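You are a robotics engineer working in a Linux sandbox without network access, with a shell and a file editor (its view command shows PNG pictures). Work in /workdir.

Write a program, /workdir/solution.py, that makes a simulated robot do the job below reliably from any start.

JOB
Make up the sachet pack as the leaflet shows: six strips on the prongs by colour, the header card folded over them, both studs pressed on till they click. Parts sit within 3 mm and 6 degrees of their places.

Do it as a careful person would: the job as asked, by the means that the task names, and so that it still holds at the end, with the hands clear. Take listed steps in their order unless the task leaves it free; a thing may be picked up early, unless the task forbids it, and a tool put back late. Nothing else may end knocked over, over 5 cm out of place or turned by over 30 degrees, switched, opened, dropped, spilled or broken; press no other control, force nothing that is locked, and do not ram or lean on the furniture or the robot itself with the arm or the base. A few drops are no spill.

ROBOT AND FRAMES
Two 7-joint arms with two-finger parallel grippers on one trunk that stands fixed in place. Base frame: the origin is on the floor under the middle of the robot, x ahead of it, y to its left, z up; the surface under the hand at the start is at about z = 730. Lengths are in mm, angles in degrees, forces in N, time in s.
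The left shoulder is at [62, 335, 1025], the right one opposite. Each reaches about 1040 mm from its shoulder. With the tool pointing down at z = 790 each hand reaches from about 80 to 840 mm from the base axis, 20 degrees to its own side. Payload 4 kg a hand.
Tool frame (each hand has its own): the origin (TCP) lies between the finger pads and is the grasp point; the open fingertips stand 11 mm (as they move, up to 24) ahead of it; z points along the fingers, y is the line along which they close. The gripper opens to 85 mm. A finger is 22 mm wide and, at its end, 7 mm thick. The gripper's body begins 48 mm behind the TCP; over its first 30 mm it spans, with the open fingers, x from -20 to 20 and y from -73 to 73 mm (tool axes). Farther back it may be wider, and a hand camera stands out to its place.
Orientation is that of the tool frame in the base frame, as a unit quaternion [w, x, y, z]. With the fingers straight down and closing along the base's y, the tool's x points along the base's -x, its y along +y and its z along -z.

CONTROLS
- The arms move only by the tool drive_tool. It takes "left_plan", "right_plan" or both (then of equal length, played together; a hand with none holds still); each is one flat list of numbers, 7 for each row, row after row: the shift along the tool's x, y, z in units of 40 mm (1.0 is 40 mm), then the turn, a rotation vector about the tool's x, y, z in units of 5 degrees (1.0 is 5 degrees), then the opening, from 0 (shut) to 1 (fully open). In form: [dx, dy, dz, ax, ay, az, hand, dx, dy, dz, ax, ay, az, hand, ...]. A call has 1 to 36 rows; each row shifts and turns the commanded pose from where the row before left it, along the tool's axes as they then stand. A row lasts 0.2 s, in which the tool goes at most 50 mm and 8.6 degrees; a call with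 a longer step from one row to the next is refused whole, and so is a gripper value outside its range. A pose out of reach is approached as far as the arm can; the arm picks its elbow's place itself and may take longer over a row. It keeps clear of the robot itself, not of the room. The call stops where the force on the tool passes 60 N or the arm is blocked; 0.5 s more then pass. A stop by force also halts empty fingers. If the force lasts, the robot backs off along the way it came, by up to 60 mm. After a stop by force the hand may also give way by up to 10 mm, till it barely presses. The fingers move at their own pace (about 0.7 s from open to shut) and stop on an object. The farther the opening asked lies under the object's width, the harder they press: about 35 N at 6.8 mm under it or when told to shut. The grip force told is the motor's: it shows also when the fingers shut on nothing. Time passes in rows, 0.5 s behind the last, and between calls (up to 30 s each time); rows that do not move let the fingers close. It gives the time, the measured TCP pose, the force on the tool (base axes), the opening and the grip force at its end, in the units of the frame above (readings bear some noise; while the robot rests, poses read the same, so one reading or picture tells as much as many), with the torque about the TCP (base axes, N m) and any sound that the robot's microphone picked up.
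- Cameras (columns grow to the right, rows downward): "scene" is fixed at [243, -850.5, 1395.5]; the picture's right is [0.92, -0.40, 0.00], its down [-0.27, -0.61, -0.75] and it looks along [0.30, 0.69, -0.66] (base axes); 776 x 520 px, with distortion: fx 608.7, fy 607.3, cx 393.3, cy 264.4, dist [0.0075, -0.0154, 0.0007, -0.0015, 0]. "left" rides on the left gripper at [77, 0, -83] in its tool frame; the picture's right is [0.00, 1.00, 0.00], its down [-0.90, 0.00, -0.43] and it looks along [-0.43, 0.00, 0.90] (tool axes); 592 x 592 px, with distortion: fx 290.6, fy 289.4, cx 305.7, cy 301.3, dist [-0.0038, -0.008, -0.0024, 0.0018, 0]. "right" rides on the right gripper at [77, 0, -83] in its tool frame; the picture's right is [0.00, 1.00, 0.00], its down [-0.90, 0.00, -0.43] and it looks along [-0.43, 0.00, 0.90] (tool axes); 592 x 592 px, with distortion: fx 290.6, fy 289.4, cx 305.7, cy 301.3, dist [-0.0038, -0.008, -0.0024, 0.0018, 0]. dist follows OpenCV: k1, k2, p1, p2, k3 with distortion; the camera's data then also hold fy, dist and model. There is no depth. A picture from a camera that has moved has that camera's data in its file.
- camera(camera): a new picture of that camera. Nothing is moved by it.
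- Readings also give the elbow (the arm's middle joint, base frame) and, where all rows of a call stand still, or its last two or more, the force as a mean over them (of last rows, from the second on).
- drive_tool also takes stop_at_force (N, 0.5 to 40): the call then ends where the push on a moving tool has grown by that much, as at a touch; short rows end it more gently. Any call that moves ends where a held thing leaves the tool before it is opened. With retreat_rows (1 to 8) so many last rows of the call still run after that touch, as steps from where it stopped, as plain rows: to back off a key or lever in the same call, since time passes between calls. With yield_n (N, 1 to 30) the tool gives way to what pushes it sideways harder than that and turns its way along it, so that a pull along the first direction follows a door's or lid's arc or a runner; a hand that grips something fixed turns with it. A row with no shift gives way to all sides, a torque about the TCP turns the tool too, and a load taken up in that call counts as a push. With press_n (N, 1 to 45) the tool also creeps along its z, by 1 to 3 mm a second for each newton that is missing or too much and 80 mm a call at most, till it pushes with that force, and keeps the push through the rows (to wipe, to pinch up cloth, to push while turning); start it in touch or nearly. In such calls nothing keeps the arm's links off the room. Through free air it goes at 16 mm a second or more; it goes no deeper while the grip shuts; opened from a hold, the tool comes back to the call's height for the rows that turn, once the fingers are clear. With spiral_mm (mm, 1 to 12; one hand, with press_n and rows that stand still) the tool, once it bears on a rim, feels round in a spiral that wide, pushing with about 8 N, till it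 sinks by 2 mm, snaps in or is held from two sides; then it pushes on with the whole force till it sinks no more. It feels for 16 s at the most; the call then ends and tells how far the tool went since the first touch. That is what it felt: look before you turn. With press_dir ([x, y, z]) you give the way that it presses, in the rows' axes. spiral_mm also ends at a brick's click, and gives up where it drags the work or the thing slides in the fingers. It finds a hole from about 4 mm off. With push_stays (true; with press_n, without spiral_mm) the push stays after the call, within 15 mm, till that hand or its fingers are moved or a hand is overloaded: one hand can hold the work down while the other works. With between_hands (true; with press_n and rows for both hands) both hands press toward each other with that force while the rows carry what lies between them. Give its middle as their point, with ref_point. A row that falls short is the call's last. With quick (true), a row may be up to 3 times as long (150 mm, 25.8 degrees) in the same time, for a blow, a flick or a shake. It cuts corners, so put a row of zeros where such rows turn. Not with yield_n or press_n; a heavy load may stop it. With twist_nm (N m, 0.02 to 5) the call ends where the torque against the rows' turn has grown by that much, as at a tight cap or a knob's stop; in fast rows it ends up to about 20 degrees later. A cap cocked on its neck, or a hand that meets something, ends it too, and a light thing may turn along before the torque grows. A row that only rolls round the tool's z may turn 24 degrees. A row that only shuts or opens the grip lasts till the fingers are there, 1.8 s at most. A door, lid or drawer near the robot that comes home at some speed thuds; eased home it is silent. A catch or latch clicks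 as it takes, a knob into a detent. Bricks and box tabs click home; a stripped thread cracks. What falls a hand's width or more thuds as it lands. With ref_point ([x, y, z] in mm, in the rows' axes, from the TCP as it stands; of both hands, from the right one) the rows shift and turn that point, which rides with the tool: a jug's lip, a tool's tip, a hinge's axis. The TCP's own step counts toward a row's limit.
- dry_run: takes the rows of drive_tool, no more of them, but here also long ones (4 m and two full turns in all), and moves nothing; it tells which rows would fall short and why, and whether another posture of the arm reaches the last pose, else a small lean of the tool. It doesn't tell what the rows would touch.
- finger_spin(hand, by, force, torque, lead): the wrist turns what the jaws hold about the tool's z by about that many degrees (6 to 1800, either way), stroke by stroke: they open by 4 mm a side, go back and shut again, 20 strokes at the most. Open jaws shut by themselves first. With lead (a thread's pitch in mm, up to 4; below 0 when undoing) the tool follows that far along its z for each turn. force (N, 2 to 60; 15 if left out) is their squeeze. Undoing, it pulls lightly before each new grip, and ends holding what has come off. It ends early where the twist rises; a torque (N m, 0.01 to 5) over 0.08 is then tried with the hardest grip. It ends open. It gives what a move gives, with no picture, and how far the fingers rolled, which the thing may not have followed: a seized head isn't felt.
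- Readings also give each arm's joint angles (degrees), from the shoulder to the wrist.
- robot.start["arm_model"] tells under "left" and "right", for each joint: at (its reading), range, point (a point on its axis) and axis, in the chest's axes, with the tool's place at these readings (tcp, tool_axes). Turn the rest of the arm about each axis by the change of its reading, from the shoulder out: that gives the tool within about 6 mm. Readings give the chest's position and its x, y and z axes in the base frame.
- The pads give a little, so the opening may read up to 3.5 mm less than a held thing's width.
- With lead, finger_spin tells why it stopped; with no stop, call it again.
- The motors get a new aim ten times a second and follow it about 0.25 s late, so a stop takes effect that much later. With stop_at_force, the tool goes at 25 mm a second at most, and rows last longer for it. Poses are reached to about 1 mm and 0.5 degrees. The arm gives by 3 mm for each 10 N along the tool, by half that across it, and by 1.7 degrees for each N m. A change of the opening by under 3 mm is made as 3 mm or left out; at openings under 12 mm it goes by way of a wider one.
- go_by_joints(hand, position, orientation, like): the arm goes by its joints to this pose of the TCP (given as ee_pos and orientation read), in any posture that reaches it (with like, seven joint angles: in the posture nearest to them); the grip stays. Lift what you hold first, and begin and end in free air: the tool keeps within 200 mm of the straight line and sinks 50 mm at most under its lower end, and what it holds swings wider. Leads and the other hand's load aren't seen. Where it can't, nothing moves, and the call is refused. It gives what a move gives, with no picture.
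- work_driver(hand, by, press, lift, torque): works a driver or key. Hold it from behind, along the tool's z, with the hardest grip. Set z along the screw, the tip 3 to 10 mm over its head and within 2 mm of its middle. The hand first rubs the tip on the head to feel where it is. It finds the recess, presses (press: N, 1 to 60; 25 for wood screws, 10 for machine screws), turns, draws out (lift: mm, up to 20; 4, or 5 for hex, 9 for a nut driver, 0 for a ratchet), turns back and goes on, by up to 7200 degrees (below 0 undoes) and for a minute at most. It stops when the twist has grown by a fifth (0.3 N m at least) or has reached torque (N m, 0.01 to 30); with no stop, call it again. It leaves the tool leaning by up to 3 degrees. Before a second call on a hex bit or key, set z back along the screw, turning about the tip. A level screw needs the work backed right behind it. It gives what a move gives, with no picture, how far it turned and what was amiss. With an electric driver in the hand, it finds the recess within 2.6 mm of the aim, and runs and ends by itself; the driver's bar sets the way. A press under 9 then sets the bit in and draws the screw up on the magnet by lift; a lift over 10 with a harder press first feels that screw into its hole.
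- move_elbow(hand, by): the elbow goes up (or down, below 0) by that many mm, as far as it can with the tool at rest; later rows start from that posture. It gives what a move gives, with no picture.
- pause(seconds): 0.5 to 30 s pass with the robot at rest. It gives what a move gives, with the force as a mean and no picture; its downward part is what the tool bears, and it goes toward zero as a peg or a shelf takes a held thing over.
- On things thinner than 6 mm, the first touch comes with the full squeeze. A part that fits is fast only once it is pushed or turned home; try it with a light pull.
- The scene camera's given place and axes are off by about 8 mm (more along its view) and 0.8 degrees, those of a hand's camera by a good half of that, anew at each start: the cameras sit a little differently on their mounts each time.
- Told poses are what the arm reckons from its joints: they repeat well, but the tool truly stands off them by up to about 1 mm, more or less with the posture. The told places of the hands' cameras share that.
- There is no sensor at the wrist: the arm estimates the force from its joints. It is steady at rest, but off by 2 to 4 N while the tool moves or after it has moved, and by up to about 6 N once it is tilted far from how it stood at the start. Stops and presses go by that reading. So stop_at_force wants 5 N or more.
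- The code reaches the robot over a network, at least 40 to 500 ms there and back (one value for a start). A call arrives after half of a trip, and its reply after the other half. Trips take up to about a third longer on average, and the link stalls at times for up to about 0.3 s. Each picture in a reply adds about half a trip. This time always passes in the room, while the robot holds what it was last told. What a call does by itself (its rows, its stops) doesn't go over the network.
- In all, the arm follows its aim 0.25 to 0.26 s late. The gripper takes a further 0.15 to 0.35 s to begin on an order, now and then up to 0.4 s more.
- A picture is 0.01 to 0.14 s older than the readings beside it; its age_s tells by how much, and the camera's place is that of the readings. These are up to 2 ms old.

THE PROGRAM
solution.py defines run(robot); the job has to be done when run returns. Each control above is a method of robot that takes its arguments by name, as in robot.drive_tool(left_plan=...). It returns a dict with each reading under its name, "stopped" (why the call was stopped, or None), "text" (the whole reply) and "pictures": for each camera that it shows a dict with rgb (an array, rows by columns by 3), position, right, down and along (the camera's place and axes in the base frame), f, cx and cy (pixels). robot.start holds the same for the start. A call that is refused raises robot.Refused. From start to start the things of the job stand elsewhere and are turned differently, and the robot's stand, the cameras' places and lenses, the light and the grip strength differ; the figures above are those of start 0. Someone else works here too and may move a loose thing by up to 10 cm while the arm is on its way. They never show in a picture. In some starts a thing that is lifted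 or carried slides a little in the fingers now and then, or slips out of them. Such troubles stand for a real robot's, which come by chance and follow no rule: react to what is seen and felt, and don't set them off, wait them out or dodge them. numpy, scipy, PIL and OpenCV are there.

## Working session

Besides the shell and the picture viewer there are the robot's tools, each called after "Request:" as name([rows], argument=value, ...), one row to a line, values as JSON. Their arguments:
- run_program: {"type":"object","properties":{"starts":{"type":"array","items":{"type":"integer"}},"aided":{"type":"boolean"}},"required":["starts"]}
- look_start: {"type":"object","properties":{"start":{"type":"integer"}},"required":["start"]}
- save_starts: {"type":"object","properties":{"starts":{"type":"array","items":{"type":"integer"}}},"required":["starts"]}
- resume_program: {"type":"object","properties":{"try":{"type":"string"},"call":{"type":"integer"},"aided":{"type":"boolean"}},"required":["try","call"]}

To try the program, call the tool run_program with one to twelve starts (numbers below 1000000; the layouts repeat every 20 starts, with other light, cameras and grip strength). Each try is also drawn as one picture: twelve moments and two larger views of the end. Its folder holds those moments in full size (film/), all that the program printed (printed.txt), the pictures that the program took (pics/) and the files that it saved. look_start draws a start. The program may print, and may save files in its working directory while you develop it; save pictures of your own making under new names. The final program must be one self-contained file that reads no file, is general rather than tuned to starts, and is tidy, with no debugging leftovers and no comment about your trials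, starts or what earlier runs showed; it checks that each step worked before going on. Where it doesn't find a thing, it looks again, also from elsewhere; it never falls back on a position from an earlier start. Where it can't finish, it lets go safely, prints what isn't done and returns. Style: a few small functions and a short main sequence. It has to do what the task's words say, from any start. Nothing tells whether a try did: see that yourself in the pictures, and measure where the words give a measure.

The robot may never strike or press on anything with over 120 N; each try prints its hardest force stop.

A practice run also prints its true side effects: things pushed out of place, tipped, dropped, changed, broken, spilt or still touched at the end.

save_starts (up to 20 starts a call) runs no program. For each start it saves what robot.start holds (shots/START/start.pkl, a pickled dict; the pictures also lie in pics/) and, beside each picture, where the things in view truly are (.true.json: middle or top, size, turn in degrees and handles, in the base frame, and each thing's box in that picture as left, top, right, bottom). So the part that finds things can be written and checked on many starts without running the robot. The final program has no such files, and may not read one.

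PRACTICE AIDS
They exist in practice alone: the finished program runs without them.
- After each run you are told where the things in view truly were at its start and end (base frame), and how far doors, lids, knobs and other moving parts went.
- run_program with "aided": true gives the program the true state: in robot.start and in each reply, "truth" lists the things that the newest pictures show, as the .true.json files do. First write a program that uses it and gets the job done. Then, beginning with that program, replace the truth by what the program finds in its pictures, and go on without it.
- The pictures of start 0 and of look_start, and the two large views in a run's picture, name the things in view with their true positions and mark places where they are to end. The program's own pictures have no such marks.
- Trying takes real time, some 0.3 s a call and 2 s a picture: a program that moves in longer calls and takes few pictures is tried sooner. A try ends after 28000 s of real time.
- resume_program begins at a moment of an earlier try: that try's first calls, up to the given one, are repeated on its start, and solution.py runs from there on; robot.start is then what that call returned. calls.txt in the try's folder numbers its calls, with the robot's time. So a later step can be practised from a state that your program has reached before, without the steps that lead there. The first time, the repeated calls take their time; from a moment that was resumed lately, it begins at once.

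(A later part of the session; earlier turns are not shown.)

View /workdir/v/a.png

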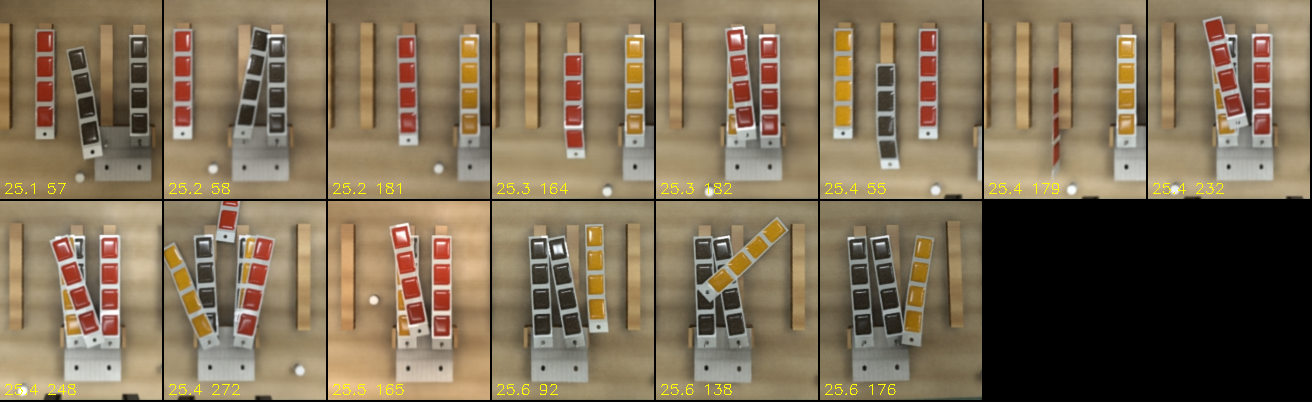

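```bash
cd /workdir && wc -l dev/see.py dev/act.py dev/tail.py && cat dev/see.py
```

```text
  180 dev/see.py
  846 dev/act.py
   57 dev/tail.py
 1083 total
from contextlib import suppress
from itertools import product

import cv2
import numpy as np
from scipy.ndimage import gaussian_filter1d
from scipy.optimize import least_squares
from scipy.spatial.transform import Rotation


# ---------------------------------------------------------------- poses: x, y, z, yaw, pitch, roll

def pose(x=0, y=0, z=0, yaw=0, pitch=0, roll=0):
    return np.array([x, y, z, yaw, pitch, roll], float)


def turn(angles):
    return Rotation.from_euler('ZYX', angles, degrees=True).as_matrix()


def angles_of(matrix):
    return Rotation.from_matrix(matrix).as_euler('ZYX', degrees=True)


def at(frame, points):
    return frame[:3] + np.asarray(points, float) @ turn(frame[3:]).T


def join(frame, local):
    return np.r_[at(frame, local[:3]), angles_of(turn(frame[3:]) @ turn(local[3:]))]


def inverse(frame):
    back = turn(frame[3:]).T
    return np.r_[-back @ frame[:3], angles_of(back)]


def within(frame, other):
    """The other pose as seen from the frame."""
    return join(inverse(frame), other)


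def apart(one, other):
    """The distance between two poses as seen from above."""
    return np.linalg.norm((one - other)[:2])


# ---------------------------------------------------------------- shapes: rows of point, direction, colour mix

GREY = (-3.3, 0, 3.3)
WHITE = (-2.0, 0, 3.0)
BLUE = (0, 0, 1.5)
GREEN = (-2.5, 2.5, 0)
DARK = (-0.5, -0.5, -0.5)


def line(start, end, mix):
    """Edge points from start to end; the colour mix is higher on their left."""
    start, end = np.array(start, float), np.array(end, float)
    length = np.linalg.norm(end - start)
    dx, dy = (end - start) / length
    return [[*point, 0, -dy, dx, 0, *mix] for point in np.linspace(start, end, int(length / 2.5) + 1)]


def arc(radius, mix, first=0, last=340, z=0):
    """Edge points on a circle; the colour mix is higher inside."""
    angles = np.radians(np.arange(first, last + 1, 20))
    return [[radius * c, radius * s, z, -c, -s, 0, *mix] for c, s in zip(np.cos(angles), np.sin(angles))]


OPEN_CARD = np.array(line((68, -43), (68, 43), GREY) + line((66, 45), (18, 45), GREY)
                     + line((18, -45), (66, -45), GREY) + line((-18, 43), (-18, -43), GREY))
TAB = np.array(line((8, -13), (8, 13), WHITE) + arc(3, np.negative(WHITE)))
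SACHET = np.array(line((-12, 9), (-12, -11), BLUE) + line((-44, -9), (-44, 11), BLUE)
                  + line((-42, 12.5), (-16, 12.5), BLUE) + line((-14, -12.5), (-40, -12.5), BLUE))
STRIP = np.vstack([TAB, SACHET, line((6, 15), (-46, 15), WHITE), line((-46, -15), (6, -15), WHITE)])
STRIP_SIGNS = np.array(line((8, -6), (8, 6), WHITE) + arc(3, np.negative(WHITE))[::2] + line((-52, 5), (-52, -5), BLUE)
                       + 2 * line((-12, 5), (-12, -5), BLUE) + 2 * line((-44, -5), (-44, 5), BLUE)
                       + line((-40, 12.5), (-20, 12.5), BLUE) + line((-20, -12.5), (-40, -12.5), BLUE))
SEALS = np.array([point for x in (-40, 0, 40)
                  for point in line((x - 4, 2), (x - 4, -2), BLUE) + line((x + 4, -2), (x + 4, 2), BLUE)])
CARD_BACK = np.array(line((-18, 7.5), (-18, -7.5), GREY))
STUD = np.array(arc(7.4, BLUE))
HELD_STUD = np.array(arc(7.2, DARK, -50, 50) + arc(7.2, np.negative(GREEN), 130, 230, z=-10))
COVER = np.array(line((-18, 43), (-18, -43), GREEN) + line((-16, -45), (16, -45), GREEN)
                 + line((16, 45), (-16, 45), GREEN))


class View:
    """A picture of a hand's camera; mount corrects the camera's told place and axes."""

    def __init__(self, picture, mount):
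        self.picture, self.mount = picture, mount
        self.rgb = cv2.GaussianBlur(picture['rgb'].astype(np.float32), (0, 0), 0.6)
        self.axes = np.array([picture[name] for name in ('right', 'down', 'along')], float)

    def pixels(self, points, mount=None):
        picture, mount = self.picture, self.mount if mount is None else mount
        local = ((points - picture['position']) @ self.axes.T - mount[:3]) @ turn(mount[3:])
        x, y = np.clip(np.moveaxis(local[..., :2] / np.maximum(local[..., 2:], 1), -1, 0), -1.5, 1.5)
        k1, k2, p1, p2, k3 = picture['dist']
        r2 = x * x + y * y
        gain = 1 + r2 * (k1 + r2 * (k2 + r2 * k3))
        u = x * gain + 2 * p1 * x * y + p2 * (r2 + 2 * x * x)
        v = y * gain + 2 * p2 * x * y + p1 * (r2 + 2 * y * y)
        return np.stack([picture['f'] * u + picture['cx'], picture['fy'] * v + picture['cy']], -1)

    def clear_of_fingers(self, points):
        return self.pixels(points)[..., 1] < self.picture['cy'] + 0.1 * self.picture['fy']

    def colours(self, points):
        """The colours seen at a two-dimensional array of points."""
        return cv2.remap(self.rgb, self.pixels(points).astype(np.float32), None, cv2.INTER_LINEAR) + 8

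    def patch(self, frame, half_x, half_y, cell):
        """A grid of points round the frame's origin, and their colours."""
        x, y = np.mgrid[-half_x:half_x + 1, -half_y:half_y + 1] * cell
        points = at(frame, np.dstack([x, y, 0 * x]))
        return points, self.colours(points)


def search(view, shape, frame, size, yaws=(0,), cell=1.0, least=0.3):
    """Likely poses of a flat shape within size (x, y) of the frame's origin, the best first."""
    margin = int(np.linalg.norm(shape[:, :2], axis=1).max() / cell) + 3
    points, colours = view.patch(frame, int(size[0] / cell) + margin, int(size[1] / cell) + margin, cell)
    colours /= cv2.blur(colours.mean(2), (7, 7))[..., None]
    maps = {tuple(mix): colours @ np.float32(mix) for mix in np.unique(shape[:, 6:], axis=0)}
    points = points[margin:-margin, margin:-margin]
    rows, columns = points.shape[:2]
    best, best_yaw = np.zeros((2, rows, columns), np.float32)
    for yaw in yaws:
        score = np.zeros_like(best)
        ends = [np.rint(at(pose(margin, margin, 0, yaw), shape[:, :3] / cell + side * shape[:, 3:6])).astype(int)
                for side in (1.25, -1.25)]
        for (i, j, _), (k, l, _), mix in zip(*ends, shape[:, 6:]):
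            image = maps[tuple(mix)]
            score += np.clip(image[i:i + rows, j:j + columns] - image[k:k + rows, l:l + columns], -0.4, 0.4)
        score /= 0.4 * len(shape)
        best_yaw[score > best] = yaw
        best = np.maximum(best, score)
    best = cv2.GaussianBlur(best, (0, 0), 0.7)
    peaks = np.argwhere((best > least) & (best == cv2.dilate(best, np.ones((15, 15)))))
    peaks = sorted(map(tuple, peaks), key=lambda peak: -best[peak])
    return [pose(*points[peak], frame[3] + best_yaw[peak], *frame[4:]) for peak in peaks]


def edges(view, shape, frame, reach):
    """The shape's points that have an edge within reach, that edge's pixel and the direction across it."""
    axes = turn(frame[3:])
    points, rises = at(frame, shape[:, :3]), shape[:, 3:6] @ axes.T
    steps = np.arange(-reach - 1, reach + 1.01, 0.05)
    colours = view.colours(points[:, None] + steps[:, None] * rises[:, None])
    profile = (colours * shape[:, None, 6:]).sum(2) / colours.mean((1, 2))[:, None]
    slope = gaussian_filter1d(profile, 7, axis=1, order=1)[:, 20:-20] / 0.05
    best = slope.argmax(1)
    seen = (slope.max(1) > 0.1) & (best > 0) & (best < slope.shape[1] - 1)
    found = points + steps[best + 20, None] * rises
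    along = view.pixels(found + np.cross(rises, axes[:, 2])) - view.pixels(found)
    across = along[:, ::-1] * [1, -1] / (np.linalg.norm(along, axis=1, keepdims=True) + 1e-9)
    return shape[seen, :3], view.pixels(found)[seen], across[seen]


def misfit(view, seen, frame):
    points, pixels, across = seen
    return ((view.pixels(at(frame, points)) - pixels) * across).sum(1)


def match(view, shape, frame):
    """The share of the shape's points that lie on an edge."""
    return (abs(misfit(view, edges(view, shape, frame, 1.5), frame)) < 1.3).sum() / len(shape)


def fit(view, shape, guess, play, reaches=(3, 1.5, 1)):
    """Lays the shape on its edges; play tells how far each part of the guess may be off."""
    change = np.zeros(6)
    for reach in reaches:
        seen = edges(view, shape, guess + change * play, reach)
        change = least_squares(lambda c: np.r_[misfit(view, seen, guess + c * play), 0.5 * c], change,
                               loss='cauchy', f_scale=0.5 * reach).x
    return guess + change * play
```

```bash
cd /workdir && sed -n 1,420p dev/act.py
```

```text
def dark_spot(view, frame):
    """The pixel in the middle of the dark spot near the frame's origin."""
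    points, colours = view.patch(frame, 28, 28, 0.25)
    weight = np.maximum(0.8 * np.median(colours.mean(2)) - colours.mean(2), 0) + 1e-9
    return view.pixels((points * weight[..., None]).sum((0, 1)) / weight.sum())


def tint(colours):
    """Green and blue against red, which shadows hardly change."""
    return np.log(colours[..., 1:] / colours[..., :1])


def filling(view, strip, half_width=9):
    return np.median(view.patch(join(strip, pose(-28)), 12, half_width, 1)[1], axis=(0, 1))


def colour_of(view, strip, half_width=9):
    red, green, blue = filling(view, strip, half_width)
    return 'chilli' if red > 1.7 * green else 'turmeric' if green > 1.8 * blue else 'pepper'


# ---------------------------------------------------------------- the robot

FLIP = np.diag([-1.0, 1.0, -1.0])
LEFT, RIGHT = 1, -1
CAMERA_X = 77
TRIES = 15


class Trouble(Exception):
    """A step that could not be done."""


class Miss(Trouble):
    """A step that went wrong and may be tried again."""


def expect(condition, otherwise):
    if not condition:
        raise Miss(otherwise)


class Hand:
    """One arm. With the fingers down and closing along y, its frame is parallel to the base's."""

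    def __init__(self, job, side):
        self.job, self.side, self.aim = job, side, 85

    def read(self, name):
        return self.job.reading[f'{self.side}_{name}']

    def now(self):
        w, x, y, z = self.read('orientation')
        return np.r_[self.read('ee_pos'), angles_of(Rotation.from_quat([x, y, z, w]).as_matrix() @ FLIP)]

    def play(self, rows, **options):
        for first in range(0, len(rows), 36):
            plan = [float(value) for row in rows[first:first + 36] for value in (*row, self.aim / 85)]
            self.job.reading = self.job.robot.drive_tool(**{f'{self.side}_plan': plan}, **options)
            if self.job.reading['stopped']:
                expect('left the tool' not in self.job.reading['stopped'], 'the part slipped out of the fingers')
                break

    def rows(self, way, step):
        """Rows that lead through the poses, turning the wrist the way round that it has room for."""
        way, rows = np.array([self.now(), *way]), []
        way[:, 3] = (way[:, 3] + 305) % 360 - 305
        for start, end in zip(way, way[1:]):
            count = max(np.linalg.norm((end - start)[:3]) / step, np.linalg.norm((end - start)[3:]) / 7.5)
            stops = np.linspace(start, end, int(count) + 2)
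            for move in map(within, stops, stops[1:]):
                twist = Rotation.from_matrix(turn(move[3:])).as_rotvec(degrees=True)
                rows.append([*FLIP @ move[:3] / 40, *FLIP @ twist / 5])
        return rows

    def feel(self, *way, step=5, force=8):
        """Goes through the poses until it touches something; tells how far from the last it ended."""
        self.play(self.rows(way, step), stop_at_force=force)
        return np.linalg.norm((self.now() - way[-1])[:3])

    def go(self, *way, step=40, opening=None):
        self.aim = self.aim if opening is None else opening
        for _ in range(3):
            self.play(self.rows(way, step))
            if self.job.reading['stopped']:
                break
            if np.linalg.norm((self.now() - way[-1])[:3]) < 3:
                return
            way = way[-1:]
        raise Miss(f'the {self.side} arm did not get through')

    def settle(self, goal):
        """Goes to the goal slowly, and makes up for what is missing."""
        for _ in range(3):
            if apart(self.now(), goal) > 0.7 or abs(self.now() - goal)[2] > 4:
                self.go(goal, step=6)

    def travel(self, goal, height, opening=None):
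        """Goes up to the height, across, and down to the goal."""
        start = self.now()
        if start[2] < height - 5:
            self.go(pose(*start[:2], height, *start[3:]), step=20)
        over = pose(*goal[:2], max(height, goal[2]), *goal[3:])
        self.go(over, goal, step=25 if self.holds() else 40, opening=opening)

    def grip(self, opening):
        self.aim = opening
        self.play([[0] * 6])

    def holds(self, width=None):
        """Whether the fingers are stopped by something, of about that width if one is given."""
        opening = self.read('opening')
        return opening > self.aim + 1.6 and opening > 8 and abs(opening - (width or opening)) < 2

    def land(self, goal):
        """Comes down toward the goal and ends just clear of what it may meet; tells how far short that is."""
        short = self.feel(goal, step=8)
        if self.job.reading['stopped']:
            self.go(self.now() + pose(z=1), step=2)
        return short

    def press(self, force, *way, toward=(0, 0, -1), **options):
        """Presses in that direction, sliding through the poses meanwhile."""
        toward = FLIP @ turn(self.now()[3:]).T @ toward
        self.play(self.rows(way, 3) + [[0] * 6] * 3, press_n=force, press_dir=list(toward / np.linalg.norm(toward)),
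                  **options)


class Job:
    """The robot's latest reading and what it has found out."""

    def __init__(self, robot):
        self.robot, self.reading = robot, robot.start
        self.left, self.right = Hand(self, 'left'), Hand(self, 'right')
        self.mount, self.card, self.wood = pose(), None, None
        self.hung, self.folded, self.fastened = {LEFT: 0, RIGHT: 0}, False, []
        self.loose_studs, self.false_strips = [], []

    def look(self):
        return View(self.robot.camera(camera='right')['pictures']['right'], self.mount)

    def place(self, *local, **angles):
        """A pose given in the card's frame."""
        return join(self.card, pose(*local, **angles))

    def views(self, lookouts, opening=None):
        for lookout in lookouts:
            self.right.travel(self.place(*lookout), CARD_Z + CLEAR, opening)
            yield self.look()


# ---------------------------------------------------------------- the card

CARD_Z = 755                      # the card's face, 25 mm over the table; heights below count from it
TABLE, BOARD, RAIL, STACK_Z, COVER_Z = -25, -15, -3, 12, 14.5
CLEAR = 85                        # a hand at this height passes over everything on the board
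PRONG_X, PRONG_Y = 4, 26
RAILS = PRONG_Y, 125, 193, 261
HOLES = pose(46.9, -26), pose(46.9, 26)
COLOURS = 'pepper', 'turmeric', 'chilli'
LEFT_REST, RIGHT_REST = pose(400, 330, 1050), pose(430, -250, 1050)
RIGHT_POSTURE = [-30, 25, -65, 90, 22, 82, 143]
OVER_CARD = 20, 0, 85


def obstacles(job):
    """What stands on the table, as boxes: middle x and y, half sizes and top."""
    board, cradle, block = (-71, 0, 180, 450, BOARD), (-2, 0, 21, 54, 0), (25, 0, 20, 11, 0)
    boxes = [board, cradle, block, (0, 0, 19, 46, COVER_Z) if job.folded else (43, 0, 25, 45, 0)]
    for side, count in job.hung.items():
        wall, prong = (-2, side * 50, 17, 3, 3), (PRONG_X, side * PRONG_Y, 2, 2, 22)
        boxes += [(-100, side * y, 90, 10, RAIL) for y in RAILS] + [wall] + [prong] * (not job.folded)
        boxes += [(-76, side * PRONG_Y, 88, 15, 4 * count)] * (count > 0)
    return np.array(boxes + [(-76, 0, 96, 46, STACK_Z)] * (job.hung[RIGHT] == 3))


def ground(job, frame, points=((0, 0, 0),)):
    """The height of the highest thing under each of the frame's points."""
    boxes, points = obstacles(job), at(within(job.card, frame), points)[:, None, :2]
    return np.where((abs(points - boxes[:, :2]) < boxes[:, 2:4]).all(2), boxes[:, 4], TABLE).max(1)


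def unwind(job):
    """Takes the right arm up and into its usual posture."""
    job.right.travel(RIGHT_REST, CARD_Z + CLEAR)
    with suppress(job.robot.Refused):
        job.reading = job.robot.go_by_joints(hand='right', position=list(RIGHT_REST[:3]), orientation=[0, 0, 1, 0],
                                             like=RIGHT_POSTURE)


def card_holes(view, near, size, yaws=(0,)):
    """The open card's pose and the pixels of its two holes, or None."""
    for guess in search(view, OPEN_CARD, near, size, yaws, cell=2)[:3]:
        card = fit(view, OPEN_CARD, guess, pose(5, 5, 8, 3))
        if match(view, OPEN_CARD, card) > 0.7:
            return card, np.array([dark_spot(view, join(card, hole)) for hole in HOLES])
    return None


def find_card(job):
    for shift in pose(), pose(-60, 130), pose(-60, -200), pose(60, 0, 40):
        job.right.go(RIGHT_REST + shift)
        view = job.look()
        found = card_holes(view, pose(480, RIGHT_REST[1] + shift[1], CARD_Z), (220, 350), range(-32, 33, 4))
        if found:
            job.card = pose(*found[0][:2], CARD_Z, found[0][3])
            job.wood = np.median(tint(view.patch(job.place(-60, 0, BOARD), 30, 30, 3)[1]), axis=(0, 1))
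            return
    raise Trouble('the card was not found')


def solve_card(job, sightings, mount_play):
    """Sets the card's pose and the camera's mount from sightings of the holes; gives the worst miss in pixels."""
    def unpack(change):
        return job.card + pose(*change[:2], 0, change[2]), job.mount * (mount_play == 0) + change[3:] * mount_play

    def misses(change):
        card, mount = unpack(change)
        holes = at(card, np.array(HOLES)[:, :3])
        return np.r_[np.ravel([view.pixels(holes, mount) - pixels for view, pixels in sightings]), 0.3 * change[3:]]

    answer = least_squares(misses, np.zeros(9))
    job.card, job.mount = unpack(answer.x)
    return abs(answer.fun[:-6]).max()


def calibrate(job):
    """Looks at the card from several sides to learn where it is and how the camera sits on the hand."""
    lookouts = [(20, 0, 165), (20, 0, 75, 40), (20, 0, 75, -40), (20, 0, 75, -110), (70, 50, 75), (70, -50, 75),
                (0, 0, 55)]
    for _ in range(2):
        sightings = []
        for view in job.views(lookouts):
            found = card_holes(view, job.card, (30, 30))
            if found:
                sightings.append((view, found[1]))
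                miss = solve_card(job, sightings, pose(5, 5, 8, 0.6, 0.6, 0.6))
        LOG('calibrate', len(sightings), miss, job.mount, job.card)
        if len(sightings) >= 6 and miss < 1.5:
            return
        find_card(job)
    raise Trouble('the card could not be measured')


def follow_card(job, view):
    """Measures the open card again, as it has some play in its cradle."""
    before = job.card
    miss = solve_card(job, [(view, np.array([dark_spot(view, join(job.card, hole)) for hole in HOLES]))], pose())
    if miss > 1.5 or match(view, OPEN_CARD, job.card) < 0.4:
        job.card = before
    LOG('follow', miss, match(view, OPEN_CARD, job.card), job.card)


# ---------------------------------------------------------------- the strips

STRIP_PLAY = pose(5, 5, 8, 4, 6, 4)
STRIP_WIDTH = 30.5
STRIP_LOOKOUTS = [(-60, 0, 290), *[(-40, side * y, 190) for y in (170, 60, 270) for side in (LEFT, RIGHT)],
                  (-160, 0, 230)]
MIDDLE = 13                       # a strip this near the middle lies in the gap between the stacks
LANES = np.array([-295, -227, -159, -86, 86, 159, 227, 295])      # the bare board between the rails
FINGERTIPS = [(x, side * y, -23) for x in range(-12, 13, 3) for y in range(13, 30, 2) for side in (LEFT, RIGHT)]


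def next_place(job, side):
    """Where the next strip on that prong has to lie."""
    return job.place(PRONG_X, side * PRONG_Y, 2.3 + 4 * job.hung[side])


def is_head(job, view, strip, colour):
    """Whether a strip of that colour ends here in its white tab, with no further sachet ahead."""
    tab = view.colours(at(strip, [[(x, y, 0) for x in (-5, 0, 2, 5)] for y in (-6, 6)]))
    ahead = join(strip, pose(40))
    return (colour_of(view, strip) == colour and np.quantile(tint(tab)[..., 1], 0.2) > job.wood[1] + 0.15
            and np.quantile(tab[..., 2], 0.2) > 1.4 * filling(view, strip)[2]
            and (colour_of(view, ahead) != colour or match(view, SACHET, ahead) < 0.25))


def fit_strip(view, guess):
    """The strip's pose near the guess, lying level or leaning on a rail."""
    strip = fit(view, STRIP, guess, STRIP_PLAY)
    for roll in -25, 25:
        if match(view, STRIP, strip) < 0.8:
            leaning = fit(view, STRIP, np.r_[guess[:5], roll], STRIP_PLAY, (5, 3, 1.5, 1))
            if match(view, STRIP, leaning) > match(view, STRIP, strip) + 0.1:
                strip = leaning
    return strip


def strips_in(job, view, near, size, yaws, colour):
    """The poses of the strips of that colour, each with its origin in its hole, the clearest first."""
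    level = pose(*near[:2], np.clip(near[2], CARD_Z + BOARD, CARD_Z + 14), near[3])
    guesses = [near] + search(view, STRIP_SIGNS, level, size, yaws)
    fits = [fit_strip(view, guess) for guess in guesses if is_head(job, view, guess, colour)]
    strips = []
    for strip in sorted(fits, key=lambda strip: -match(view, STRIP, strip)):
        if (match(view, STRIP, strip) > 0.55 and is_head(job, view, strip, colour)
                and all(apart(strip, other) > 20 for other in strips)):
            strips.append(strip)
    return strips


def settled(job, view, strip):
    """The strip's pose refined with its height known, if it lies flat on what is under it."""
    height = CARD_Z + 2 + ground(job, strip, [(x, y, 0) for x in (-40, -15) for y in (-10, 0, 10)]).max()
    if abs(strip[2] - height - 1) < 3.5 and max(abs(strip[4:])) < 3:
        return fit(view, STRIP, pose(*strip[:2], height, strip[3]), pose(3, 3, 0, 3))
    return strip


def find_stray(job, views, colour, known):
    """The middle of one more strip of that colour, or None. It is told by its seals, which also show on edge."""
    middles = [middle for view in views
               for middle in search(view, SEALS, job.place(-70), (100, 330), range(-40, 41, 5), cell=2, least=0.7)
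               if all(colour_of(view, join(middle, pose(x)), 1) == colour for x in (8, 48))
               and all(abs(within(strip, middle)[1]) > 16 for strip in known)]
    sightings = [sum(apart(middle, other) < 15 for other in middles) for middle in middles]
    return middles[np.argmax(sightings)] if max(sightings, default=0) > 1 else None


def tip_over(job, middle):
    """Pinches a strip that stands on edge, and lays it down beside the pack."""
    hand, side = job.right, np.sign(within(job.card, middle)[1])
    hand.travel(middle + pose(z=55), CARD_Z + CLEAR, opening=24)
    hand.land(middle + pose(z=26))
    hand.grip(0)
    LOG('stray', within(job.card, middle), within(job.card, hand.now())[2], hand.read('opening'))
    expect(hand.read('opening') > 1.5, 'the fingers did not get the strip')
    goal = join(job.place(-105, 74 * side, 2, roll=-45 * side), pose(z=27))
    hand.travel(goal + pose(z=25), CARD_Z + 75)
    hand.feel(goal)
    hand.grip(20)
    hand.go(join(hand.now(), pose(z=40)), step=10)


def find_strip(job, colour, side):
    """The loose strip of that colour that lies best for the prong on that side."""
    hung, strips, views = [next_place(job, LEFT)] * (side == RIGHT), [], []
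    for view in job.views(STRIP_LOOKOUTS):
        views.append(view)
        for strip in strips_in(job, view, job.place(-70, 0, -4), (190, 430), range(0, 360, 5), colour):
            if all(apart(strip, other) > 15 for other in hung + strips + job.false_strips):
                strips.append(strip)
        if len(hung + strips) >= 2:
            break
    else:
        stray, job.false_strips = find_stray(job, views, colour, hung + strips), []
        if stray is not None:
            tip_over(job, stray)
            raise Miss(f'a {colour} strip does not lie flat')
    expect(strips, f'a {colour} strip was not found')
    return min(strips, key=lambda strip: abs(within(job.card, strip)[1] - 130 * side))


def strip_grip(job, strip):
    """The grip on the strip's first sachet that gets the most of both edges between the fingertips, or None."""
    best, most = None, 2
    for x, lean in product((-34, -28, -38, -22, -16), (1, 0.5, 0)):
        grip = join(np.r_[at(strip, (x, 0, 0)), strip[3], strip[4:] * lean], pose(z=16))
        grip[2] += max(0, *(CARD_Z + 1 + ground(job, grip, FINGERTIPS) - at(grip, FINGERTIPS)[:, 2]))
        depth = 23 + at(within(grip, strip), [(x, 15, 2), (x, -15, 2)])[:, 2].min()
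        if depth > most:
            best, most = grip, depth + 1 if depth < 5 else np.inf
    return best


def approach_strip(job, strip, colour):
    """Brings the open fingers round the strip's first sachet. Gives the strip's pose and whether they got there."""
    hand = job.right
    hand.travel(join(pose(*strip[:4]), pose(-10, 0, 86)), CARD_Z + CLEAR, opening=42)
    for lift, size in (18, 25), (0, 8):
        view = job.look()
        found = strips_in(job, view, strip, (size, size), range(-20, 21, 5), colour)
        job.false_strips = [] if found else job.false_strips + [strip]
        expect(found, 'the strip is no longer where it was')
        strip = settled(job, view, found[0])
        grip = strip_grip(job, strip)
        LOG('strip', within(job.card, strip), match(view, STRIP, strip), None if grip is None else within(strip, grip))
        if grip is None or hand.land(join(grip, pose(z=lift))) > 3.5:
            return strip, False
    return strip, True


def way_out(strip):
    """The poses through which a hemmed-in strip can slide to a freer place, all in the card's frame."""
    x, y, _, yaw = strip[:4]
    if abs(y) > 40:
        lane, yaw = LANES[abs(LANES - y).argmin()], yaw - np.clip(yaw, -15, 15)
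        return [pose(x, lane, 0, yaw), pose(48 if abs(x - 48) > 8 else 70, lane, 0, yaw)]
    if abs(y) < MIDDLE:
        return [pose(-60)] * int(x > -48)
    caught_on_prong = np.hypot(x - PRONG_X, abs(y) - PRONG_Y) < 7
    return [] if caught_on_prong else [join(pose(x, y, 0, yaw), pose(-25))]


def drag_strip(job, strip, way):
    """Slides the strip through these poses with a fingertip on its second sachet."""
    hand, start = job.right, join(pose(*strip[:2], CARD_Z, strip[3]), pose(-68))
    hand.travel(start + pose(z=60), CARD_Z + 60)
    hand.grip(0)
    hand.feel(start + pose(z=BOARD + 24), step=4, force=5)
    height = hand.now()[2] - CARD_Z
    LOG('drag', within(job.card, strip), height, way[-1])
    hand.press(7, *[join(job.place(*spot), pose(-68, 0, height)) for spot in way])


def pull_out(job):
    """Takes a strip by the tail that sticks out of the gap between the stacks, and lays it beside the pack."""
    hand, held, spot = job.right, pose(z=-22, yaw=180), job.place(-150, 80, BOARD + 2, 180)
    grip = job.place(-205, 0, BOARD + 24)
    hand.travel(grip + pose(z=35), CARD_Z + CLEAR, opening=50)
    hand.land(grip)
    hand.grip(27)
    LOG('tail', within(job.card, hand.now())[2], hand.read('opening'))
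    expect(hand.holds(), 'the fingers did not get the strip')
    carry_strip(job, held, spot)
    lower_strip(job, held, spot)
```

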